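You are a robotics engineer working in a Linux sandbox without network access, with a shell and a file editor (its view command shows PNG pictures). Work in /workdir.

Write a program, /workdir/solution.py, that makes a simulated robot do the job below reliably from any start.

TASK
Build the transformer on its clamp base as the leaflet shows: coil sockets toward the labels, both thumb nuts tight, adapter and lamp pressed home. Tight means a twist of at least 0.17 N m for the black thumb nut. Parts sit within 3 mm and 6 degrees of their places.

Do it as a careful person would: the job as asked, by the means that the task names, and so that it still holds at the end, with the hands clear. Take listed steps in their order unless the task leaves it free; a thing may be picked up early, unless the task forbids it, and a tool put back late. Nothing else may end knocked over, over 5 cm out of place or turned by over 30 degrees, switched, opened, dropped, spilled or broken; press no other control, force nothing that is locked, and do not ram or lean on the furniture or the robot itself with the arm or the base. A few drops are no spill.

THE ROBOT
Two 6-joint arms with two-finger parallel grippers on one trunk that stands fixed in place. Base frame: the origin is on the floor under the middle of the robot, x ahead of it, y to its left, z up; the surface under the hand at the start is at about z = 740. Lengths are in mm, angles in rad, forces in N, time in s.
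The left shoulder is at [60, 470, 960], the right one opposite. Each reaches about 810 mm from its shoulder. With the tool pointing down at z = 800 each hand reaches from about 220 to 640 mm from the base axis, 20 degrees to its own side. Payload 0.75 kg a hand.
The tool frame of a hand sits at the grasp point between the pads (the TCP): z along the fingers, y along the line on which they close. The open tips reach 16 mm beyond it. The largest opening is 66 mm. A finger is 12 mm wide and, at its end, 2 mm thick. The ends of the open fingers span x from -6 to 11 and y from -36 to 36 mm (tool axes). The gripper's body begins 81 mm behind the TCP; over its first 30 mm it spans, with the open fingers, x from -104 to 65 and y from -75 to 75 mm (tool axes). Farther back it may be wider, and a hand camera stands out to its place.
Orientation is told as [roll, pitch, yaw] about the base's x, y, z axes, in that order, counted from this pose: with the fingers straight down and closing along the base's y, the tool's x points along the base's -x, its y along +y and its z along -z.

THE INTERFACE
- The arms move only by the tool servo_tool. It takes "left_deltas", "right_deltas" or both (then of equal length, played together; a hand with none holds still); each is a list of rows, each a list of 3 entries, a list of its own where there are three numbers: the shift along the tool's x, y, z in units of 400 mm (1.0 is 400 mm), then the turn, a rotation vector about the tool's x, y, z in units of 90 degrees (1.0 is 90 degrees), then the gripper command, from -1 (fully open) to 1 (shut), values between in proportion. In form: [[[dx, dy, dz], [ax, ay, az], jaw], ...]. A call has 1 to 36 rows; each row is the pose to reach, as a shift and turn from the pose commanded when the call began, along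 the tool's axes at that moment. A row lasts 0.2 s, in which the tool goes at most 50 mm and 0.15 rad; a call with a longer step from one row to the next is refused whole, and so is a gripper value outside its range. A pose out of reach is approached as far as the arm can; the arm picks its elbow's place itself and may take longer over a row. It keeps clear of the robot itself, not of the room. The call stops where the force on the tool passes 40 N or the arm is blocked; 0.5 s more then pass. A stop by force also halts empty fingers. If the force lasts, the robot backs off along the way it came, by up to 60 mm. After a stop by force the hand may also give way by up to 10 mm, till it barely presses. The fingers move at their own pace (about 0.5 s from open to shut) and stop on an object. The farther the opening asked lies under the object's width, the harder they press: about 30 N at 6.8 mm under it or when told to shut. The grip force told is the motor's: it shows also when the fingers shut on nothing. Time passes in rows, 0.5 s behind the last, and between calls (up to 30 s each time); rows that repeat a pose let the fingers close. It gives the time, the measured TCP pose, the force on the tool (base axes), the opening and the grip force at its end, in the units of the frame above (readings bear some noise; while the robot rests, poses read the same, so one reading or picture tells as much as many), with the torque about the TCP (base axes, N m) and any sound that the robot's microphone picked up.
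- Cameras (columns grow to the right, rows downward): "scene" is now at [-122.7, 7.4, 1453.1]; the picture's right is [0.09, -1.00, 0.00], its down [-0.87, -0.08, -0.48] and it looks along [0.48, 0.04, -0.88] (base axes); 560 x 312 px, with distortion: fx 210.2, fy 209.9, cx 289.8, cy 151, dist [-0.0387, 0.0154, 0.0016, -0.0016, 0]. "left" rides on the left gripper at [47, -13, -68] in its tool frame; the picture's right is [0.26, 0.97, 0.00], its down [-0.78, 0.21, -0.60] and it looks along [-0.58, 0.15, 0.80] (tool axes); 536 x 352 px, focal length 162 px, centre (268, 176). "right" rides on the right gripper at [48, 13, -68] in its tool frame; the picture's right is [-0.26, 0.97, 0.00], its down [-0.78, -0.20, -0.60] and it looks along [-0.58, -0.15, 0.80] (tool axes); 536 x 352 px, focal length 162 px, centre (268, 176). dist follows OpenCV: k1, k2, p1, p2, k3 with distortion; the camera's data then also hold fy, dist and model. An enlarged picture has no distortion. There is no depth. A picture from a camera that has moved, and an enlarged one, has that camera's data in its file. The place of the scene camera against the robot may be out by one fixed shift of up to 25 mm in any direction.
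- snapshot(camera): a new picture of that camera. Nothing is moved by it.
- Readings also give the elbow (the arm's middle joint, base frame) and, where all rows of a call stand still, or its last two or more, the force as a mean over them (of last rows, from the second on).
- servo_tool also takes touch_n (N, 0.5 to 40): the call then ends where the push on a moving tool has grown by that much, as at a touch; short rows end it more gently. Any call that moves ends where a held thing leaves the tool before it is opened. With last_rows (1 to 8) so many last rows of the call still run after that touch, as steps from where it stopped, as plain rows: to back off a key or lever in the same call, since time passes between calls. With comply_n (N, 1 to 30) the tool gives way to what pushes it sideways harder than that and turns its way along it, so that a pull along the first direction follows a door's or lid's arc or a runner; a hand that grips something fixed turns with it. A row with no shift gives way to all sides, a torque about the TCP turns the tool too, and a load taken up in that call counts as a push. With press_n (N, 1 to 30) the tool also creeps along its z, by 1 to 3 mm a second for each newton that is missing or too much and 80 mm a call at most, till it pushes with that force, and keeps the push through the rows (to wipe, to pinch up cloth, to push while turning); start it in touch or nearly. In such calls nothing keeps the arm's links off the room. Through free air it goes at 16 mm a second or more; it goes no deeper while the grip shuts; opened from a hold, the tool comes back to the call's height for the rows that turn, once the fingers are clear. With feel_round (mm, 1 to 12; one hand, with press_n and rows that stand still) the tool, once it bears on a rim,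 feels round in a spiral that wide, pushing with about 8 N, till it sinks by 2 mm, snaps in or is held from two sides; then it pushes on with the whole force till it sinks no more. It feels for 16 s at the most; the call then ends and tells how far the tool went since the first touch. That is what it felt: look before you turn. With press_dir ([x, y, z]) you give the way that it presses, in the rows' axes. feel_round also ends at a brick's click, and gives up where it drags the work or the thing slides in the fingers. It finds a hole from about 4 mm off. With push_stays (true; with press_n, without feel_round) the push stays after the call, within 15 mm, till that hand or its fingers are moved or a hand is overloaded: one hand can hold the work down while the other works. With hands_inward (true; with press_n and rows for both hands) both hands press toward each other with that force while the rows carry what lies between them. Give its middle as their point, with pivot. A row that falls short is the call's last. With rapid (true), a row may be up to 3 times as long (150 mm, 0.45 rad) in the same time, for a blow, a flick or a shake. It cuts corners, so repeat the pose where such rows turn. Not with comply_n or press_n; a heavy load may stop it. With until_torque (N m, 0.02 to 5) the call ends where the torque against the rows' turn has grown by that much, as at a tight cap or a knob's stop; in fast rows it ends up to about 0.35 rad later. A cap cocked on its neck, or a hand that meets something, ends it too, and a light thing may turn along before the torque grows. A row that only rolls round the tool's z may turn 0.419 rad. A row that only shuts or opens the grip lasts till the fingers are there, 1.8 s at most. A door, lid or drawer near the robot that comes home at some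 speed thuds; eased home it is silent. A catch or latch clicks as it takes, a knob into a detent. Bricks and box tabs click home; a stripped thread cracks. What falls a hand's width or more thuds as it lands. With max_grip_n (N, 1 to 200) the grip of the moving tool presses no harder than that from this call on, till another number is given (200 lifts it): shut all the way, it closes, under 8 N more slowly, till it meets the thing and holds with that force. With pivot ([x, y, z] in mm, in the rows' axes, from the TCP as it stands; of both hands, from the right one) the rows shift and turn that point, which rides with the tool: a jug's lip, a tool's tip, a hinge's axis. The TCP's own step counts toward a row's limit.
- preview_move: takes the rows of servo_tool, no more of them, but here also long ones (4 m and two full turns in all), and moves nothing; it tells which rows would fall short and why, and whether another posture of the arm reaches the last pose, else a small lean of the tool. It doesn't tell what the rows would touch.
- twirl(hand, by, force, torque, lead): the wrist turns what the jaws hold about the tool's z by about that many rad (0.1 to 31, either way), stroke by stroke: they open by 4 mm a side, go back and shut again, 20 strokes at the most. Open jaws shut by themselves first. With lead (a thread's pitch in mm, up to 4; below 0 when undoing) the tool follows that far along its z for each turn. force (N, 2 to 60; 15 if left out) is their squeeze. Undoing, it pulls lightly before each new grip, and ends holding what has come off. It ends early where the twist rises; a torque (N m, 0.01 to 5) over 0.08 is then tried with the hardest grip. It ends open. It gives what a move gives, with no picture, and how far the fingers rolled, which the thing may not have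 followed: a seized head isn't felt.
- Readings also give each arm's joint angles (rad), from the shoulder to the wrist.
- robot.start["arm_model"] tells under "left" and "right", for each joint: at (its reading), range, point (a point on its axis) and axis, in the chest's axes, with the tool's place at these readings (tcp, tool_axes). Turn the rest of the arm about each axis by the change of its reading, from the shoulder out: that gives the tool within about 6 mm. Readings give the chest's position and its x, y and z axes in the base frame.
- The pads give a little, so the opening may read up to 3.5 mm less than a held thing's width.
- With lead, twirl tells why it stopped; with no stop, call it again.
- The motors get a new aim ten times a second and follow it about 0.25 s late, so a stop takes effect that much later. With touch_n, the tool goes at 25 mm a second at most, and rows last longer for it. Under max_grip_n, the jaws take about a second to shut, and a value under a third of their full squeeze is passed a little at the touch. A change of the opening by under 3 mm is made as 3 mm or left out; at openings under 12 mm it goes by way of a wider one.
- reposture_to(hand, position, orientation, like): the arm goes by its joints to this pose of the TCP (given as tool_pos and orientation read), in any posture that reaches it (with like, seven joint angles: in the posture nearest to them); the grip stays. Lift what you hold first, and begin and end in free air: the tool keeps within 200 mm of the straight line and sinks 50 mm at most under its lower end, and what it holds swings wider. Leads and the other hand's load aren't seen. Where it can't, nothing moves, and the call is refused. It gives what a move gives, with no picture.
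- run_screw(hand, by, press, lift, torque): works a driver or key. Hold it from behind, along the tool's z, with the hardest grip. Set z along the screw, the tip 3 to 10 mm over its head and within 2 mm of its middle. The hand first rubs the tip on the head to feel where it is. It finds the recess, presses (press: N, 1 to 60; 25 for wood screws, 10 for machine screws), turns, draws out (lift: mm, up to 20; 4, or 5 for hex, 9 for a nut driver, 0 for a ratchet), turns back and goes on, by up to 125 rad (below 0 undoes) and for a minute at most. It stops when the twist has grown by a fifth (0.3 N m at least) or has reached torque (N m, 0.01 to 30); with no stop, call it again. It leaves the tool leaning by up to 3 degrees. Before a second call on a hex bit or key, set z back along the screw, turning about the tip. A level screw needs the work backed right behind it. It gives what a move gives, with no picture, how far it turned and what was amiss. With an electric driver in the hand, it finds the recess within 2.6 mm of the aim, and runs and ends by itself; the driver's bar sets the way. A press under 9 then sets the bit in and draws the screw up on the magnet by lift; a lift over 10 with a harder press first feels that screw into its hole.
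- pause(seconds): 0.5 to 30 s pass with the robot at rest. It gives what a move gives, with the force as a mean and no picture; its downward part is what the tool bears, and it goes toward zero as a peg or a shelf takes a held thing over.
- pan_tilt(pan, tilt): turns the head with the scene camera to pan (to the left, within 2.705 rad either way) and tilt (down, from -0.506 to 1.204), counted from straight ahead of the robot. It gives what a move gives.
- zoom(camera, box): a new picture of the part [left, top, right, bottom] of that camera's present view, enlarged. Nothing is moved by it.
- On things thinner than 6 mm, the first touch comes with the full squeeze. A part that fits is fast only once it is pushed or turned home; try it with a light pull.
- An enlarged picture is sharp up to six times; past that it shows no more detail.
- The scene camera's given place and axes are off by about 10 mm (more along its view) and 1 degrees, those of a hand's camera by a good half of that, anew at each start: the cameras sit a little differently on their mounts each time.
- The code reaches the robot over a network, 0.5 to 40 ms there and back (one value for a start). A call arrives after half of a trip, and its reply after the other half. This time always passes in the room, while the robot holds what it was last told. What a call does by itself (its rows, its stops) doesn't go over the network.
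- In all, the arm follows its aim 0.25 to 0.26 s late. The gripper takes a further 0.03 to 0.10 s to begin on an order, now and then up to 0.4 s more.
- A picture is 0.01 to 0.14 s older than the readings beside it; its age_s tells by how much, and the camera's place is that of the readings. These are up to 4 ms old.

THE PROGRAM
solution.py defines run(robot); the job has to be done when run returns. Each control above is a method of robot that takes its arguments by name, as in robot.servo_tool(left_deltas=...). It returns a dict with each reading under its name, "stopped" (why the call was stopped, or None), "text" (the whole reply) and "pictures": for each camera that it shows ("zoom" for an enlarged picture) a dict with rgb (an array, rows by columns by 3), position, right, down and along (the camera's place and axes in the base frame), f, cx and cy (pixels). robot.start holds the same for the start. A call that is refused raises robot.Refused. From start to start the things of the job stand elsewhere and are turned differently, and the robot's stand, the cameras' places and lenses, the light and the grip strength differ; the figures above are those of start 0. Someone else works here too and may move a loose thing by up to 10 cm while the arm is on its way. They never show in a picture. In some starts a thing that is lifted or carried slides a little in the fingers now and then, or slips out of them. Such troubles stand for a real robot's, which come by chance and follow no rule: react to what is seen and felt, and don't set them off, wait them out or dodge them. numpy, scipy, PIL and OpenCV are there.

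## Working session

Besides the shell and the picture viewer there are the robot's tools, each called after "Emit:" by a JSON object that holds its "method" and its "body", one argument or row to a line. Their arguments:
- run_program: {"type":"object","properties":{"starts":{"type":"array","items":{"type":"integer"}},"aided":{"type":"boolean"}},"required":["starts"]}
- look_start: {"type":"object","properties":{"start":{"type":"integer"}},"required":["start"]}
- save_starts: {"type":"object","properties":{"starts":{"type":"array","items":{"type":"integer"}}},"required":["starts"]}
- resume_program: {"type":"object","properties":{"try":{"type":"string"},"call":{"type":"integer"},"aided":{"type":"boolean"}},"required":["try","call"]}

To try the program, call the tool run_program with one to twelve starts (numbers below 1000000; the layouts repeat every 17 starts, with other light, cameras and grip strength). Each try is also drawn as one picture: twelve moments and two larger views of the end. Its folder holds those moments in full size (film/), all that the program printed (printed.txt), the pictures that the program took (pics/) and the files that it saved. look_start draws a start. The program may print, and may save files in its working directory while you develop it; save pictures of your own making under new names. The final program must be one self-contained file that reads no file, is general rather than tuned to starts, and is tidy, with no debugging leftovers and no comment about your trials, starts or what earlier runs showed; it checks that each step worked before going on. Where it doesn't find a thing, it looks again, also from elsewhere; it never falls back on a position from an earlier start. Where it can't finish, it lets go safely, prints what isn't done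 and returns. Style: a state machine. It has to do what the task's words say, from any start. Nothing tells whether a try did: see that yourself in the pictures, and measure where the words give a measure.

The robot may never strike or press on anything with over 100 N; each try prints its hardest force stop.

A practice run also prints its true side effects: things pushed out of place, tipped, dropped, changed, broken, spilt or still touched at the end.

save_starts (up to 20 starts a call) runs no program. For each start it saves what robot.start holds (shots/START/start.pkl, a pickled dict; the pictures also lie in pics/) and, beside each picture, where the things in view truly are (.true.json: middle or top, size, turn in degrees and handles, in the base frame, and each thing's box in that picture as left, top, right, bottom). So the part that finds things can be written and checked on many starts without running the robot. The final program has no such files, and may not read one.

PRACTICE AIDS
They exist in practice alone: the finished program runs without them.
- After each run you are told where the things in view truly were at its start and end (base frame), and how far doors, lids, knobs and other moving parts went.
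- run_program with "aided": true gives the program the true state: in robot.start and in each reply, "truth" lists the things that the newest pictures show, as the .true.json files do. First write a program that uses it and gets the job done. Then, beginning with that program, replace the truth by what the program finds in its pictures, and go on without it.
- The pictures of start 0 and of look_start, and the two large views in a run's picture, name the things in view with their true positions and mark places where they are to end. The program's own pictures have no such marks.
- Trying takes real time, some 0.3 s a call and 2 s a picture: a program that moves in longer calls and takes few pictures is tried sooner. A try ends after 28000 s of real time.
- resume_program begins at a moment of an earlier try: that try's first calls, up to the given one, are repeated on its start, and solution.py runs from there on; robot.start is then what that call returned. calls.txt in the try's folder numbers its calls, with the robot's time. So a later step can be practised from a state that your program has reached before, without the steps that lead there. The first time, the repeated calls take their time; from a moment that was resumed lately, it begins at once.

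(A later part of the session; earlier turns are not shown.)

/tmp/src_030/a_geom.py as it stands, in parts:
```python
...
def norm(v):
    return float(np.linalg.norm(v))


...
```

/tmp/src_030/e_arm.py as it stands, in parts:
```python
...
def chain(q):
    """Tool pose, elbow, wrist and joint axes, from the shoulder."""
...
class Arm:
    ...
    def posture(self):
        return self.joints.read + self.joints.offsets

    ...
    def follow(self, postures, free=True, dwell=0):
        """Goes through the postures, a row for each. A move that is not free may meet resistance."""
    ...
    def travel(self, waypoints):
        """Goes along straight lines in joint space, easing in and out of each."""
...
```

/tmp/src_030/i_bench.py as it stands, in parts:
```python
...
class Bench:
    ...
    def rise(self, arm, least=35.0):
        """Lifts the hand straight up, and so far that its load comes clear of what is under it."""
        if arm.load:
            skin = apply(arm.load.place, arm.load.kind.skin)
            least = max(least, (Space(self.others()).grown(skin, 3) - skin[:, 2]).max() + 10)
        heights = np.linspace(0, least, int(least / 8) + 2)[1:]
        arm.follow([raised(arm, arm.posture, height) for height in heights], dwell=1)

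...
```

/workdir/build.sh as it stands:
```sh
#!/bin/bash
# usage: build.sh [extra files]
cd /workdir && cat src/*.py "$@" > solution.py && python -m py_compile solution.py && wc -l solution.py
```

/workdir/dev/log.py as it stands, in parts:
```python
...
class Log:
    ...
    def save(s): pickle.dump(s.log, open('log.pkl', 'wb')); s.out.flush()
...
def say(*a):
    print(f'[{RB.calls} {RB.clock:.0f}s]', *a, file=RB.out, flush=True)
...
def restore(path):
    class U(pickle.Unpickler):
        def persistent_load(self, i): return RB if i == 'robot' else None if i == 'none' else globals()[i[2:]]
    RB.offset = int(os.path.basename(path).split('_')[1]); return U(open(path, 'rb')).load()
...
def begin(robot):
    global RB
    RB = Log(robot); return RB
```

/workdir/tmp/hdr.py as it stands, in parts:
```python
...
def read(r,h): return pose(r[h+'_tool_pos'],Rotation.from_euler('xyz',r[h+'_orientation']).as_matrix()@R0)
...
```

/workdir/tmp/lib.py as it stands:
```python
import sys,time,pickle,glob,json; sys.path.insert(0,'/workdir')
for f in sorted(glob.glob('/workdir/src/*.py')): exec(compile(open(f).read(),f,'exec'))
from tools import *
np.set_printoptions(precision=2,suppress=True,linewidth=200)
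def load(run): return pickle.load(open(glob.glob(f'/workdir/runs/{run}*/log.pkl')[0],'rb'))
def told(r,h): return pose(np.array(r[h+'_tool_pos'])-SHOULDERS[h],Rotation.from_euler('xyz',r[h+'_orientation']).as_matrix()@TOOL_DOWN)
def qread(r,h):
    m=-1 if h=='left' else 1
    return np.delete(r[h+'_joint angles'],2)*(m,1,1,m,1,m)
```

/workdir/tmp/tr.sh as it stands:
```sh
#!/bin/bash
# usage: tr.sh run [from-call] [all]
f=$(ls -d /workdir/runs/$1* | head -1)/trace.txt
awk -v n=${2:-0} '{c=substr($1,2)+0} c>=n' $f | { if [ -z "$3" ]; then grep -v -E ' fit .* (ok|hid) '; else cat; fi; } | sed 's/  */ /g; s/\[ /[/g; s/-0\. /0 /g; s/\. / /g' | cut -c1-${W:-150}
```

```bash
cd /workdir && grep -l twirl runs/*/calls.txt | head; cat > tmp/t6.py <<'E'
exec(open('/workdir/tmp/lib2.py').read())
rows=[]
for run in ('030_start0','030_start7','030_start9','029_start7','029_start0'):
    log=load(run); prev=log[0][2]; since=0
    for i,(n,k,r,_) in enumerate(log):
        if n=='servo_tool':
            h='left' if 'left_deltas' in k else 'right'; d=k[h+'_deltas']
            still=max(norm(x[0]) for x in d)*400<1e-3
            since=since+1 if still else 0
            if still and not r['stopped'] and r[h+'_tool_pos'][2]<920:
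                q0,q1=qread(prev,h),qread(r,h)
                rows.append((q1[2],abs(d[-1][1][2])*90,r[h+'_finger_force'],since,r[h+'_tool_pos'][2]-prev[h+'_tool_pos'][2],q1[1]-q0[1],q1[2]-q0[2],len(d)))
        if 'left_tool_pos' in r: prev=r
R=np.array(rows)
for lo,hi in((0,.6),(.6,.7),(.7,.9),(.9,1.3)):
    for name,m in (('noroll',R[:,1]<2),('small',(R[:,1]>=2)&(R[:,1]<20)),('big',R[:,1]>=20)):
        for g,gm in (('open',R[:,2]<3),('light',(R[:,2]>=3)&(R[:,2]<15)),('full',R[:,2]>=15)):
            s=R[(R[:,0]>=lo)&(R[:,0]<hi)&m&gm]
            if len(s)>3: print(lo,hi,name,g,len(s),'dz rms %.2f max %.1f'%(np.sqrt(np.mean(s[:,4]**2)),abs(s[:,4]).max()),'dq2 %.1f dq3 %.1f'%tuple(1000*np.sqrt(np.mean(s[:,5:7]**2,0))))
E
python tmp/t6.py
```

```text
runs/025_start0/calls.txt
runs/026_start0/calls.txt
0 0.6 noroll open 8 dz rms 1.61 max 4.0 dq2 1.0 dq3 6.3
0 0.6 noroll light 6 dz rms 3.75 max 5.9 dq2 12.5 dq3 11.3
0 0.6 small full 30 dz rms 0.13 max 0.3 dq2 1.4 dq3 2.9
0 0.6 big open 13 dz rms 2.65 max 5.8 dq2 3.7 dq3 11.5
0 0.6 big light 9 dz rms 2.24 max 6.3 dq2 3.5 dq3 10.9
0.6 0.7 noroll open 29 dz rms 1.46 max 4.4 dq2 1.0 dq3 5.1
0.6 0.7 noroll light 27 dz rms 2.16 max 4.2 dq2 5.0 dq3 6.4
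0.6 0.7 noroll full 15 dz rms 0.29 max 0.7 dq2 3.4 dq3 5.3
0.6 0.7 small full 192 dz rms 0.20 max 1.2 dq2 1.3 dq3 2.6
0.6 0.7 big open 43 dz rms 2.23 max 6.6 dq2 1.2 dq3 7.6
0.6 0.7 big light 33 dz rms 1.63 max 3.9 dq2 4.3 dq3 6.5
0.7 0.9 small full 5 dz rms 0.12 max 0.2 dq2 1.8 dq3 2.8
0.7 0.9 big open 4 dz rms 4.67 max 8.5 dq2 23.6 dq3 58.2
0.9 1.3 noroll open 32 dz rms 0.25 max 0.8 dq2 1.0 dq3 1.2
0.9 1.3 noroll light 33 dz rms 1.08 max 2.9 dq2 2.2 dq3 3.5
0.9 1.3 noroll full 8 dz rms 0.30 max 0.5 dq2 2.4 dq3 4.3
0.9 1.3 small full 113 dz rms 0.08 max 0.4 dq2 0.6 dq3 0.8
0.9 1.3 big open 46 dz rms 0.61 max 1.9 dq2 1.0 dq3 1.6
0.9 1.3 big light 40 dz rms 0.86 max 4.2 dq2 1.7 dq3 2.1
```

```bash
cd /workdir && W=160 tmp/tr.sh 030_start0 1078 all | sed -n 1,40p | grep -v ==; rm -f tmp/a.png; python tools.py tmp/a.png 3 0.6 runs/030_start0/fits/10{78,81,83,85,86,94,95,97,98}_*.jpg
```

```text
[1078 1072s] fit l adapter ok n106 s0.61 v0.92 m1 [-1.5 0.5 -0.4 0 -0.1 0 ]
[1078 1072s] in hand [-1.1 0.2 0.9 0.1 0.4 -0.1]
[1081 1081s] fit l adapter NO n39 s0.22 v0.88 m10 [-3.4 0.3 -0.4 -0.7 -7.6 -0.7]
[1081 1081s] fit l base ok n102 s0.71 v0.14 m2 [0.2 -1 -0.9 -0.2 0 -0.2]
[1081 1081s] fit l blue coil ok n51 s0.55 v0.18 m10 [1.4 0.1 -1.7 -0.2 -0.4 -0.1]
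[1082 1081s] fit l adapter ok n122 s0.64 v0.93 m2 [8.1 -0.4 -0.1 -0.9 1.7 1.1]
[1083 1081s] fit s base ok n333 s0.77 v0.34 m0 [-0.2 0.1 0.1 0 0 0.1]
[1083 1081s] fit s blue coil hid n0 s0.00 v0.00 m0 [0 0 0 0 0 0.]
[1083 1081s] fit s adapter hid n0 s0.00 v0.00 m0 [0 0 0 0 0 0.]
[1083 1081s] off seat [-1.5 7.6 32.1 -1.8 -0.7 1.6] F [0.2, -2.3, 4.3] T[-2 10 32.] y182 t4
[1085 1082s] fit l adapter ok n119 s0.63 v0.93 m0 [-0.1 0 -0.1 -0.1 0 0.1]
[1085 1082s] fit l base ok n129 s0.70 v0.18 m1 [0.1 0.6 -0.6 -0.1 0.1 0.1]
[1085 1082s] fit l blue coil ok n65 s0.58 v0.26 m19 [1.8 0.1 -0.9 -0.2 -0.5 0.1]
[1086 1082s] fit s base ok n316 s0.77 v0.32 m0 [-0.6 0 0.5 0.1 -0.1 0 ]
[1086 1082s] fit s blue coil hid n0 s0.00 v0.00 m0 [0 0 0 0 0 0.]
[1086 1082s] fit s adapter hid n0 s0.00 v0.00 m0 [0 0 0 0 0 0.]
[1086 1082s] off seat [0.9 -0.5 31 -0.1 0 -0.1] F [5.4, -10.9, -4.8] T[0 3 32.] y180 t2
[1088 1084s] fit l adapter ok n125 s0.68 v0.91 m7 [-0.1 0 -1 0.1 2.7 -0.1]
[1088 1084s] fit l base ok n128 s0.69 v0.19 m1 [-0.6 0.1 -0.4 -0.1 0.1 0.1]
[1088 1084s] fit l blue coil ok n72 s0.61 v0.28 m9 [1.1 -0.1 -0.3 -0.1 -0.5 0 ]
[1089 1084s] fit s base ok n312 s0.77 v0.32 m0 [-0.5 -0.1 0.5 0.1 0 0 ]
[1089 1084s] fit s blue coil hid n0 s0.00 v0.00 m0 [0 0 0 0 0 0.]
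[1089 1084s] fit s adapter hid n0 s0.00 v0.00 m0 [0 0 0 0 0 0.]
[1089 1084s] off seat [-0.3 0.4 23.1 -2.5 -0.2 -0.2] F [0.1, -2.5, 3.8] T[-1 3 24.] y180 t4
[1091 1085s] fit l adapter ok n126 s0.69 v0.91 m0 [0.1 -0.1 -0.2 0 0.3 -0.2]
[1091 1085s] fit l base ok n146 s0.72 v0.21 m1 [-0.3 -0.1 -0.5 -0.1 0 0.1]
[1091 1085s] fit l blue coil JUMP n70 s0.68 v0.23 m99 [0.3 -0.2 0.3 -0.7 -3.5 0.3]
[1092 1085s] fit s base ok n292 s0.78 v0.29 m0 [-0.4 0 0.5 0.1 0 0 ]
[1092 1085s] fit s blue coil hid n0 s0.00 v0.00 m0 [0 0 0 0 0 0.]
[1092 1085s] fit s adapter hid n0 s0.00 v0.00 m0 [0 0 0 0 0 0.]
[1092 1085s] off seat [-0.2 2.6 21.8 -3.8 0.4 -0.5] F [1.3, -2.2, 2.7] T[-1 3 21.] y180 t2
[1094 1087s] fit l adapter ok n123 s0.67 v0.92 m0 [0 0 -0.1 0 0.1 -0.1]
[1094 1087s] fit l base ok n142 s0.72 v0.21 m0 [0.2 -0.3 -0.2 -0.1 0 0.1]
[1094 1087s] fit l blue coil JUMP n90 s0.66 v0.31 m45 [1 -0.1 0.9 0 -3.1 -0.4]
[1095 1087s] fit s base ok n237 s0.78 v0.24 m0 [0.1 -0.1 0 0.1 0 0 ]
[1095 1087s] fit s blue coil hid n0 s0.00 v0.00 m0 [0 0 0 0 0 0.]
```

View /workdir/tmp/a.png

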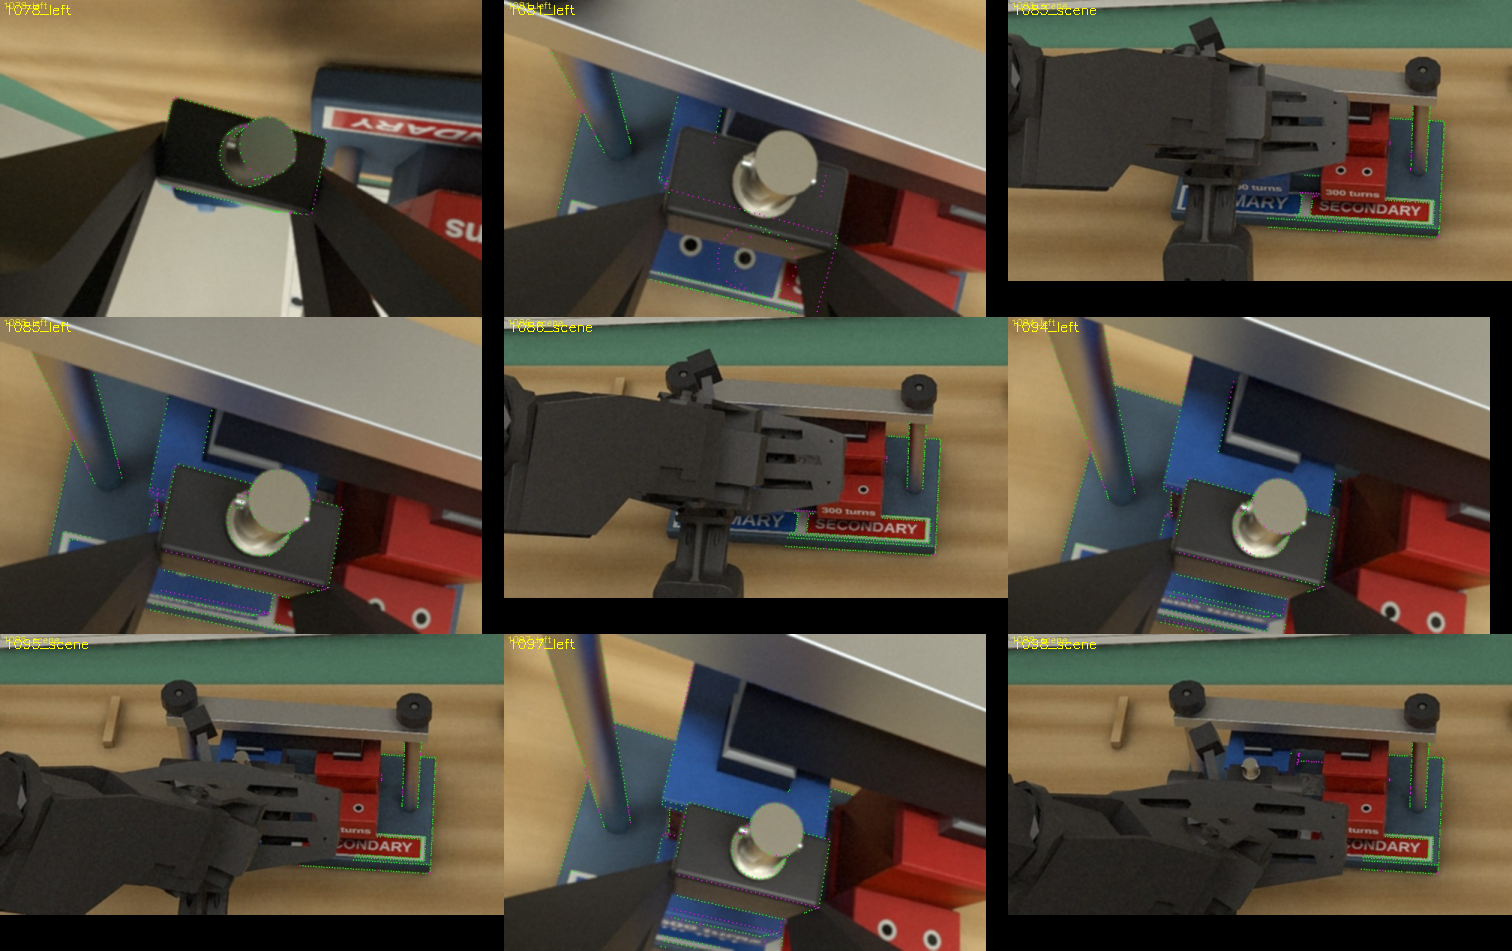

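```bash
cd /workdir && ls runs/030_start2/ck_005* && cat > dev/exp.py <<'E'
def run(robot):
    rb = begin(robot)
    try:
        job = restore(glob.glob('/workdir/runs/030_start2/ck_0051*')[0]); arm = job.arm
        def lev(q):
            T, e, w, ax = chain(q); return norm(w[:2]), norm(T[:2, 3]), T[2, 3] + 960
        job.bench.rise(arm, 150)
        q = arm.posture.copy(); q[0] = -1.0; q[3] = 0; q[5] = 0
        arm.travel([q])
        for q2, q3, q5 in ((0.45, 1.15, 1.5), (0.55, 1.0, 1.55), (0.65, 0.85, 1.6), (0.75, 0.7, 1.6), (0.65, 0.85, 1.3), (0.65, 0.85, 1.0), (0.75, 0.7, 1.0), (0.85, 0.6, 0.9)):
            q[[1, 2, 4]] = q2, q3, q5
            try:
                arm.travel([q]); a = arm.joints.read.copy()
                arm.synced = False
                arm.follow([q - (0, d, 0, 0, 0, 0) for d in (0.015, 0.03, 0.045, 0.06)], dwell=2)
                say('try', q2, q3, q5, np.round(lev(a)), 'rose', (a[1] - arm.joints.read[1]).round(3), 'F', arm.reply['left_ft_force'])
            except Setback as e:
                say('try', q2, q3, q5, np.round(lev(arm.joints.read)), e)
                if 'left the tool' in str(e): break
    except Exception:
        say('CRASH', traceback.format_exc()); raise
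    finally:
        rb.save()
E
./build.sh dev/log.py dev/exp.py; (for i in $(seq 12); do sleep 10; top -b -n1 | sed -n 7,11p; done > tmp/top.txt 2>&1 &)
```

```text
runs/030_start2/ck_0051_align.pkl
2371 solution.py
```

Emit:
{"method": "resume_program", "body": {
  "try": "030_start2",
  "call": 51,
  "aided": true
}}

```text
start 2: the program ran to its end; ended at 107 s after 16 calls; force stops 5, the hardest at 40 N; side effects: tf core is still touched; picture: runs/031_start2/film.png
truly, at the start (base frame, mm): horseshoe core middle [500.0, 215.0, 784.0], turned -90.0 degrees; iron yoke middle [323.0, 224.0, 750.0], turned -76.0 degrees; clamp bar middle [572.0, 215.0, 764.0], turned -90.0 degrees; blue coil middle [469.0, -227.0, 771.0], turned 136.0 degrees; red coil middle [635.0, -190.0, 768.0], turned 180.0 degrees; black thumb nut middle [353.0, -153.0, 756.0], turned 128.0 degrees; black thumb nut middle [384.0, -262.0, 756.0], turned -161.0 degrees; coax adapter middle [575.0, -241.0, 779.0], turned -90.0 degrees; white lamp module middle [647.0, -281.0, 748.0], turned -111.0 degrees; clamp base middle [495.0, 20.0, 813.0], turned -90.0 degrees; transformer kit board middle [485.0, 20.0, 754.0], turned -90.0 degrees
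truly, at the end (base frame, mm): horseshoe core middle [471.0, -132.0, 1001.0], turned 32.0 degrees; iron yoke middle [323.0, 224.0, 750.0], turned -76.0 degrees; clamp bar middle [572.0, 215.0, 764.0], turned -90.0 degrees; blue coil middle [469.0, -227.0, 771.0], turned 136.0 degrees; red coil middle [635.0, -190.0, 768.0], turned 180.0 degrees; black thumb nut middle [353.0, -153.0, 756.0], turned 128.0 degrees; black thumb nut middle [384.0, -262.0, 756.0], turned -161.0 degrees; coax adapter middle [575.0, -241.0, 779.0], turned -90.0 degrees; white lamp module middle [647.0, -281.0, 748.0], turned -111.0 degrees; clamp base middle [495.0, 20.0, 813.0], turned -90.0 degrees; transformer kit board middle [485.0, 20.0, 754.0], turned -90.0 degrees
```

```bash
cd /workdir && wc -l src/*.py dev/*.py && cat build.sh && grep -n "try\|rose" runs/031_start2/trace.txt | head -60; tail -20 tmp/top.txt
```

```text
   200 src/a_geom.py
   182 src/b_parts.py
   214 src/c_vision.py
   118 src/d_belief.py
   308 src/e_arm.py
   314 src/f_plan.py
    62 src/g_eyes.py
   152 src/h_search.py
   196 src/i_bench.py
   537 src/j_job.py
    23 dev/exp.py
    65 dev/log.py
    33 dev/main.py
  2404 total
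#!/bin/bash
# usage: build.sh [extra files]
cd /workdir && cat src/*.py "$@" > solution.py && python -m py_compile solution.py && wc -l solution.py
1:[55 89s] try 0.45 1.15 1.5 [481. 489. 996.] rose 0.056 F [6.4, -11.8, -6.0]
2:[57 92s] try 0.55 1.0 1.55 [505. 513. 992.] rose 0.059 F [10.3, -18.4, -1.7]
3:[59 95s] try 0.65 0.85 1.6 [526. 534. 984.] rose 0.057 F [1.9, -3.8, -10.6]
4:[61 98s] try 0.75 0.7 1.6 [544. 561. 974.] the left arm was stopped: stopped in row 5 (left hand): the force on the tool passed its limit at 40 N (the readings are from after the stop); the commanded pose is now the measured one
5:[62 100s] try 0.65 0.85 1.3 [545. 568. 967.] the left arm was stopped: stopped in row 3 (left hand): the force on the tool passed its limit at 40 N (the readings are from after the stop); the commanded pose is now the measured one
6:[63 101s] try 0.65 0.85 1.0 [545. 590. 968.] the left arm was stopped: stopped in row 4 (left hand): the force on the tool passed its limit at 40 N (the readings are from after the stop); the commanded pose is now the measured one
7:[65 104s] try 0.75 0.7 1.0 [ 543.  672. 1030.] the left arm was stopped: stopped in row 3 (left hand): the force on the tool passed its limit at 40 N (the readings are from after the stop); the commanded pose is now the measured one
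8:[67 106s] try 0.85 0.6 0.9 [ 559.  702. 1019.] the left arm was stopped: stopped in row 3 (left hand): the force on the tool passed its limit at 40 N (the readings are from after the stop); the commanded pose is now the measured one
  PID USER      PR  NI    VIRT    RES    SHR S  %CPU  %MEM     TIME+ COMMAND
    1 root      10 -10   66976  14424   9960 S   0.0   0.4   1:07.95 process_a+
    2 root      20   0       0      0      0 S   0.0   0.0   0:00.00 kthreadd
    3 root      20   0       0      0      0 S   0.0   0.0   0:00.00 pool_work+
    4 root       0 -20       0      0      0 I   0.0   0.0   0:00.00 kworker/R+
  PID USER      PR  NI    VIRT    RES    SHR S  %CPU  %MEM     TIME+ COMMAND
    1 root      10 -10   66964  14420   9960 S   0.0   0.4   1:07.99 process_a+
    2 root      20   0       0      0      0 S   0.0   0.0   0:00.00 kthreadd
    3 root      20   0       0      0      0 S   0.0   0.0   0:00.00 pool_work+
    4 root       0 -20       0      0      0 I   0.0   0.0   0:00.00 kworker/R+
  PID USER      PR  NI    VIRT    RES    SHR S  %CPU  %MEM     TIME+ COMMAND
    1 root      10 -10   66940  14268   9960 S   0.0   0.3   1:08.04 process_a+
    2 root      20   0       0      0      0 S   0.0   0.0   0:00.00 kthreadd
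    3 root      20   0       0      0      0 S   0.0   0.0   0:00.00 pool_work+
    4 root       0 -20       0      0      0 I   0.0   0.0   0:00.00 kworker/R+
  PID USER      PR  NI    VIRT    RES    SHR S  %CPU  %MEM     TIME+ COMMAND
    1 root      10 -10   65908  13652   9960 S   0.0   0.3   1:08.07 process_a+
    2 root      20   0       0      0      0 S   0.0   0.0   0:00.00 kthreadd
    3 root      20   0       0      0      0 S   0.0   0.0   0:00.00 pool_work+
    4 root       0 -20       0      0      0 I   0.0   0.0   0:00.00 kworker/R+
```

```bash
cd /workdir && cat src/a_geom.py src/b_parts.py
```

```text
import functools
import itertools

import cv2
import numpy as np
from scipy.optimize import linprog
from scipy.spatial import ConvexHull
from scipy.spatial.transform import Rotation

DEG = np.pi / 180
UP = np.array([0.0, 0.0, 1.0])


# ---------------------------------------------------------------------------
# Poses: 4 x 4 matrices in mm. A small change of a pose is a 6-vector
# (shift, rotation vector) along the pose's own axes.
# ---------------------------------------------------------------------------

def pose(position=(0, 0, 0), rotation=None):
    T = np.eye(4)
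    T[:3, 3] = position
    if rotation is not None:
        T[:3, :3] = rotation
    return T


def turn(vector):
    return cv2.Rodrigues(np.asarray(vector, float))[0]


def turn_of(R):
    return Rotation.from_matrix(R[:3, :3]).as_rotvec()


def rot_x(a):
    return turn((a, 0, 0))


def rot_y(a):
    return turn((0, a, 0))


def rot_z(a):
    return turn((0, 0, a))


def inv(T):
    return pose(-T[:3, :3].T @ T[:3, 3], T[:3, :3].T)


def apply(T, points):
    return np.asarray(points, float) @ T[:3, :3].T + T[:3, 3]


def nudge(T, change):
    return T @ pose(change[:3], turn(change[3:]))


def change_between(A, B):
    D = inv(A) @ B
    return np.r_[D[:3, 3], turn_of(D)]


def shifted(T, shift):
    return pose(T[:3, 3] + shift, T[:3, :3])


def adjoint(T):
    """Carries a small change from the frame T into the frame in which T is given."""
    R, p = T[:3, :3], T[:3, 3]
    A = np.zeros((6, 6))
    A[:3, :3] = A[3:, 3:] = R
    A[:3, 3:] = np.cross(p, R.T).T
    return A


def spread(shift, angle, axes=np.eye(3)):
    """Covariance of a pose from deviations (mm, degrees) along the rows of axes."""
    A = np.kron(np.eye(2), axes[:3, :3])
    return A.T @ np.diag(np.r_[np.ones(3) * shift, np.ones(3) * angle * DEG] ** 2) @ A


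def unit(v):
    return v / np.maximum(np.linalg.norm(v, axis=-1, keepdims=True), 1e-9)


def norm(v):
    return float(np.linalg.norm(v))


def ramp(x, zero, one):
    return np.clip((x - zero) / (one - zero), 0, 1)


# ---------------------------------------------------------------------------
# Shapes: unions of convex solids, with sample points along their edges
# ---------------------------------------------------------------------------

class Solid:
    def __init__(self, corners, paint=None, rounding=0.0, smooth=False):
        self.corners = np.array(corners, float)
        self.paint, self.rounding, self.smooth = paint, rounding, smooth
        planes = ConvexHull(self.corners).equations
        _, first = np.unique(np.round(planes, 4) + 0.0, axis=0, return_index=True)
        self.planes = planes[first]
        self.middle = (self.corners.min(0) + self.corners.max(0)) / 2
        self.radius = np.linalg.norm(self.corners - self.middle, axis=1).max()

    def gap(self, points):
        """Distance of points outside the solid's faces, negative inside."""
        return (points @ self.planes[:, :3].T + self.planes[:, 3]).max(-1)

    def edges(self):
        on = np.abs(self.corners @ self.planes[:, :3].T + self.planes[:, 3]) < 1e-4
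        for i, j in zip(*np.nonzero(np.triu(on.T.astype(int) @ on, 1) >= 2)):
            ends = self.corners[on[:, i] & on[:, j]]
            yield ends[0], ends[-1], self.planes[i, :3], self.planes[j, :3]

    def hides(self, eye, points, margin):
        """Which points lie behind the solid, grown by margin, as seen from eye."""
        at_eye = self.planes[:, :3] @ eye + self.planes[:, 3] - margin
        rate = (points - eye) @ self.planes[:, :3].T
        t = -at_eye / np.where(np.abs(rate) < 1e-9, 1e-9, rate)
        enter = np.where(rate < 0, t, 0).max(1)
        leave = np.where(rate >= 0, t, 1).min(1)
        return np.maximum(enter, 0) < np.minimum(leave, 1)


def box(x, y, z, paint=None, rounding=0.0):
    return Solid(list(itertools.product(x, y, z)), paint, rounding)


def circle(x, y, z, radius, n=24):
    a = np.arange(n) * 2 * np.pi / n
    return np.c_[x + radius * np.cos(a), y + radius * np.sin(a), np.full(n, float(z))]


def lathe(x, y, profile, paint, n=20):
    return Solid(np.vstack([circle(x, y, z, r, n) for z, r in profile]), paint, smooth=True)


def frame(outer, inner, z, paint):
    """Four boxes around a rectangular hole; outer and inner are half sizes."""
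    (X, Y), (x, y) = outer, inner
    return [box((-X, X), (y, Y), z, paint), box((-X, X), (-Y, -y), z, paint),
            box((x, X), (-y, y), z, paint), box((-X, -x), (-y, y), z, paint)]


def rectangle(x, y, z):
    return np.array([(x[0], y[0], z), (x[1], y[0], z), (x[1], y[1], z), (x[0], y[1], z)], float)


def along(a, b, step):
    n = max(1, int(norm(b - a) / step + 0.37))
    return a + np.outer((np.arange(n) + 0.5) / n, b - a)


class Shape:
    """Solids and marks. A mark is (outline, normal, paint inside, paint outside)."""

    def __init__(self, solids, marks=(), step=1.5):
        self.solids, self.marks = solids, marks
        self.corners = np.vstack([s.corners for s in solids])
        self.middle = (self.corners.min(0) + self.corners.max(0)) / 2
        self.radius = np.linalg.norm(self.corners - self.middle, axis=1).max()
        rows = [row for solid in solids if solid.paint for row in self._solid_edges(solid, step)]
        for outline, normal, inside, outside in marks:
            normal = np.array(normal, float)
            for a, b in zip(outline, np.roll(outline, -1, 0)):
                out = np.cross(unit(b - a), normal)
                out *= np.sign(out @ (a - outline.mean(0)))
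                rows += [(p, unit(b - a), normal, normal, out, 0, False, inside, outside)
                         for p in along(a, b, step)]
        if rows:
            (self.point, self.tangent, self.face1, self.face2, self.out, self.rounding,
             self.smooth, self.inside, self.outside) = map(np.array, zip(*rows))

    def _solid_edges(self, solid, step):
        others = [s for s in self.solids if s is not solid]
        for a, b, n1, n2 in solid.edges():
            points, out = along(a, b, step), unit(n1 + n2)
            free = np.ones(len(points), bool)
            for side in (unit(n1 - n2), unit(n2 - n1), out):
                for other in others:
                    free &= other.gap(points + 0.2 * side + 0.05 * out) > 0
            smooth = solid.smooth and n1 @ n2 > 0.6
            for p in points[free]:
                yield p, unit(b - a), n1, n2, out, solid.rounding, smooth, solid.paint, ""

    def gap(self, points):
        return np.min([s.gap(points) for s in self.solids], axis=0)

    def hides(self, eye, points, margin):
        rays, hidden = unit(points - eye), np.zeros(len(points), bool)
        for solid in self.solids:
            to = solid.middle - eye
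            near = (to @ to - (rays @ to) ** 2 < (solid.radius + abs(margin) + 1) ** 2) & ~hidden
            if near.any():
                hidden[near] = solid.hides(eye, points[near], margin)
        return hidden


# ---------------------------------------------------------------------------
# The kit. On the board and the base, x runs from the blue label to the red
# one and the labels lie toward -y.
# ---------------------------------------------------------------------------

TABLE_TOP, BOARD_TOP = 740.0, 749.0
POST_X, LEG_X, PIN_X, SOCKET_Y = 82.0, 35.0, 9.5, -36.5
POCKET_FLOOR, STUD_TOP = 14.0, 128.0
SIDES = (-1, 1)
LEVEL = np.eye(3)
HALF_TURN = [LEVEL, rot_z(np.pi)]
BRICK_TURNS = HALF_TURN + [rot_x(np.pi), rot_y(np.pi)]
X_AXIS, Y_AXIS, Z_AXIS = np.eye(3)


class Kind:
    """A sort of thing.

    colours: paints by which it is found.  rests: turns in which it can lie on a table.
    twins: turns that leave it the same.  grips: (point, closing axis, width, cost)."""

    def __init__(self, shape, colours, rests=(LEVEL,), twins=(LEVEL,), grips=(), weight=0.0, balance=(0, 0, 0)):
        self.shape, self.colours, self.rests, self.twins, self.grips = shape, colours, rests, twins, grips
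        self.weight, self.balance = weight, np.array(balance, float)
        _, first = np.unique((shape.point / 4).round(), axis=0, return_index=True)
        boxes = [s.corners for s in shape.solids if not s.smooth]
        self.skin = np.vstack([shape.point[first]] + boxes)


def make_board():
    solids = [box((-310, 310), (-135, 135), (-9, 0), "wood", 0.5), box((185, 285), (74, 106), (0, 20))]
    solids += [box((x - 3.5, x + 3.5), (63, 111), (0, 10)) for x in (-250, -140)]
    return Kind(Shape(solids, step=4), ["wood"])


def make_leaflet():
    tent = Solid([(x, y, z) for x in (-210, 210) for y, z in ((-96, 0), (96, 0), (0, 265))], "white")
    return Kind(Shape([tent], step=5), ["white"])


def make_base():
    solids = [box((-100, 100), (-52, 52), (0, 12), "navy", 1.0)]
    solids += frame((58.7, 24.4), (45.7, 10.7), (12, 30.7), "navy")
    for side in SIDES:
        solids += [lathe(side * POST_X, 0, [(12, 6), (103.3, 6)], "steel"),
                   lathe(side * POST_X, 0, [(103.3, 2.9), (STUD_TOP - 1, 2.9), (STUD_TOP, 1.9)], "steel")]
    marks = [(rectangle((-95.4, 95.4), (-49.3, -26.7), 12), UP, "white", "navy"),
             (rectangle((-92.2, -4.1), (-46.9, -29.2), 12), UP, "blue", "white"),
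             (rectangle((4.1, 92.2), (-46.9, -29.2), 12), UP, "red", "white")]
    return Kind(Shape(solids, marks, step=2), ["navy", "red", "white"])


def make_core():
    solids = [box((-45, 45), (-10, 10), (-35, -15), "iron")]
    solids += [Solid(np.vstack([rectangle((x - r, x + r), (-r, r), z) for z, r in ((-15, 10), (33.8, 10), (35, 8.8))]), "iron")
               for x in (-LEG_X, LEG_X)]
    grips = [((side * LEG_X, 0, z), X_AXIS, 20, 0) for side in SIDES for z in (0, 10, 22)]
    grips += [((x, 0, -25), Z_AXIS, 20, 0.3) for x in (-8, 0, 8)] + [((0, 0, -22), Y_AXIS, 20, 0.5)]
    grips += [((side * LEG_X, 0, 0), Y_AXIS, 20, 0.5) for side in SIDES]
    return Kind(Shape(solids), ["iron"], [LEVEL, rot_x(90 * DEG), rot_y(90 * DEG), rot_x(np.pi)],
                HALF_TURN, grips, weight=5.8, balance=(0, 0, -6.6))


def make_yoke():
    twins = [rot_x(k * 90 * DEG) @ twin for k in range(4) for twin in HALF_TURN]
    grips = [((x, 0, 0), axis, 20, 0) for x in (-24, -12, 0, 12, 24) for axis in (Y_AXIS, Z_AXIS)]
    return Kind(Shape([box((-45, 45), (-10, 10), (-10, 10), "iron", 0.5)]), ["iron"],
                [LEVEL, rot_y(90 * DEG)], twins, grips, weight=2.8)


def make_bar():
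    marks = [(circle(side * POST_X, 0, 5 * face, 3.75, 16), face * UP, "steel", "white")
             for side in SIDES for face in SIDES]
    marks += [(rectangle((-92, 92), (-11, 11), 5 * face), face * UP, "white", "steel") for face in SIDES]
    grips = [((x, 0, 0), axis, width, abs(x) / 60)
             for x in (-36, -18, 0, 18, 36) for axis, width in ((Y_AXIS, 22), (Z_AXIS, 10))]
    return Kind(Shape([box((-92, 92), (-11, 11), (-5, 5), "steel", 0.5)], marks), ["white"],
                [LEVEL, rot_x(90 * DEG)], BRICK_TURNS, grips, weight=1.1)


def make_coil(colour):
    bore = (10.75, 10.75)
    solids = frame((23, 23), bore, (18.8, 22), colour) + frame((23, 23), bore, (-22, -18.8), colour)
    solids += frame((21.4, 21.4), bore, (-18.8, 18.8), "copper")
    solids += [box((-23, 23), (-48, -23.2), (-22, 0.5), colour, 0.7)]
    marks = [(circle(side * PIN_X, SOCKET_Y, 0.5, radius, 16), UP, inside, outside) for side in SIDES
             for radius, inside, outside in ((2.35, "black", "white"), (3.7, "white", colour))]
    grips = [((0, y, z), X_AXIS, 46, cost) for y, z, cost in ((-4, 16, 0), (-4, 5, 0), (-35, -9, 0.3))]
    grips += [((0, 0, 16), Y_AXIS, 46, 0), ((0, 0, 12), Y_AXIS, 46, 0)]
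    grips += [((x, y, 0), Z_AXIS, 44, 0.3) for x, y in ((-16, 0), (16, 0), (0, 16))]
    rests = [LEVEL, rot_x(np.pi), rot_y(90 * DEG), rot_y(-90 * DEG), rot_x(-90 * DEG), rot_x(90 * DEG)]
    return Kind(Shape(solids, marks), [colour, "copper"], rests, [LEVEL], grips, weight=1.2, balance=(0, -4, -1))


def make_module(colour, head):
    solids = [box((-17, 17), (-8.5, 8.5), (-11, 11), colour, 1.2)] + head
    solids += [lathe(side * PIN_X, 0, [(-26, 0.8), (-24.5, 1.9), (-11, 1.9)], "steel", 12) for side in SIDES]
    grips = [((0, 0, z), X_AXIS, 34, abs(z) / 20) for z in (0, 3)] + [((0, 0, 3), Y_AXIS, 17, 0.3)]
    return Kind(Shape(solids, step=1), [colour], [rot_x(90 * DEG), rot_y(90 * DEG)], HALF_TURN, grips, weight=0.2)


def make_adapter():
    return make_module("iron", [lathe(0, 0, [(11, 6), (14, 6)], "steel"),
                                 lathe(0, 0, [(14, 4.8), (25.3, 4.8)], "steel")])


def make_lamp():
    bulb = [(23 + 6.1 * np.sin(a), 6.1 * np.cos(a)) for a in np.linspace(-1.2, 1.2, 6)]
    return make_module("white", [lathe(0, 0, [(11, 5), (17, 5)], "steel"), lathe(0, 0, bulb, "bulb", 12)])


def make_nut():
    solids = [lathe(0, 0, [(-3.5, 12.3), (7.5, 12.3)], "iron", 24), lathe(0, 0, [(-7.5, 7), (-3.5, 7)], "iron", 12)]
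    marks = [(circle(0, 0, 7.5 * face, 3.35, 16), face * UP, "steel", "iron") for face in SIDES]
    twins = [rot_z(k * 30 * DEG) for k in range(12)]
    grips = [((0, 0, 2), twin[:, 0], 24.4, 0) for twin in twins[:6]]
    return Kind(Shape(solids, marks, step=1), ["iron"], [LEVEL, rot_x(np.pi), rot_x(90 * DEG)], twins, grips, weight=0.1)


BOARD, LEAFLET, BASE = make_board(), make_leaflet(), make_base()
CORE, YOKE, BAR, NUT = make_core(), make_yoke(), make_bar(), make_nut()
BLUE_COIL, RED_COIL, ADAPTER, LAMP = make_coil("blue"), make_coil("red"), make_adapter(), make_lamp()
HOLDER_SLOTS = [pose((x, 90, 31)) for x in (209, 261)]
STORAGE = {BAR: [pose((-195, 87, 15))], ADAPTER: HOLDER_SLOTS, LAMP: HOLDER_SLOTS}  # on the board


# ---------------------------------------------------------------------------
# The hand, in tool axes
# ---------------------------------------------------------------------------

FULL_OPENING = 66.0
FINGERTIP = np.array([3.2, 0.0, 16.4])
# Cross-sections of a finger: z, half width inside, half width outside, inner y, outer y.
FINGER_SECTIONS = np.array([(16.4, 4.95, 4.95, 0.33, 1.65), (-48, 27.9, 18.4, 6.4, 29.4), (-78, 26, 24, 6.4, 30)])


def finger_section(z, side, opening):
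    inner, outer, near, far = (np.interp(-z, -FINGER_SECTIONS[:, 0], column) for column in FINGER_SECTIONS.T[1:])
    return np.array([(FINGERTIP[0] + x, side * (opening / 2 + y), z)
                     for x, y in ((-inner, near), (inner, near), (outer, far), (-outer, far))])


@functools.lru_cache(32)
def fingers(opening):
    """The fingers as the hand's camera sees them."""
    solids = []
    for side in SIDES:
        tip, slim, wide, root = (finger_section(z, side, opening) for z in (16.4, -20, -48, -78))
        knuckle = [(3 + 26 * np.cos(a), side * (opening / 2 + y), -54 + 26 * np.sin(a))
                   for a in np.arange(12) * 30 * DEG for y in (7, 30)]
        solids += [Solid(np.vstack([tip, slim]), "finger"), Solid(np.vstack([slim, wide])),
                   Solid(np.vstack([root, knuckle]))]
    return Shape(solids, step=0.8)


HAND_BODY = Shape([box((-17, 31), (-76, 76), (-101, -77)), box((-41, 35), (-35, 35), (-220, -101)),
                   box((-116, -41), (-21, 21), (-141, -99)), box((31, 64), (-26, 26), (-101, -66))])
LIMB = Shape([box((-35, 35), (-35, 35), (-30, 330))])


def box_skin(x, y, z, step=12.5):
    """Points on the faces of a box, but for the face toward the wrist."""
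    grid = np.array(list(itertools.product(*(np.linspace(a, b, int(np.ceil((b - a) / step)) + 1) for a, b in (x, y, z)))))
    return grid[np.isin(grid[:, 0], x) | np.isin(grid[:, 1], y) | (grid[:, 2] == z[1])]


@functools.lru_cache(64)
def hand_skin(side, opening):
    """Points on the hand, and the room in mm that each must keep."""
    parts = []
    for z in (16.4, 13, 9, 4, -2, -8, -15, -22, -30, -39, -48, -58, -68):
        for finger in SIDES:
            ring = finger_section(z, finger, opening)
            if z < 0:
                ring = np.vstack([ring, (ring + np.roll(ring, 1, 0))[1:] / 2])
            parts.append((ring, 1 if z > 0 else 3))
    camera_y = (-26, -6) if side == "left" else (6, 26)
    parts += [(box_skin((-17, 31), (-76, 76), (-101, -77)), 6), (box_skin((-41, 11), (-22, 22), (-136, -102), 17), 6),
              (box_skin((-116, -41), (-21, 21), (-141, -99), 14), 6), (box_skin((42, 64), camera_y, (-96, -72)), 6)]
    return np.vstack([p for p, _ in parts]), np.concatenate([np.full(len(p), room) for p, room in parts])
```

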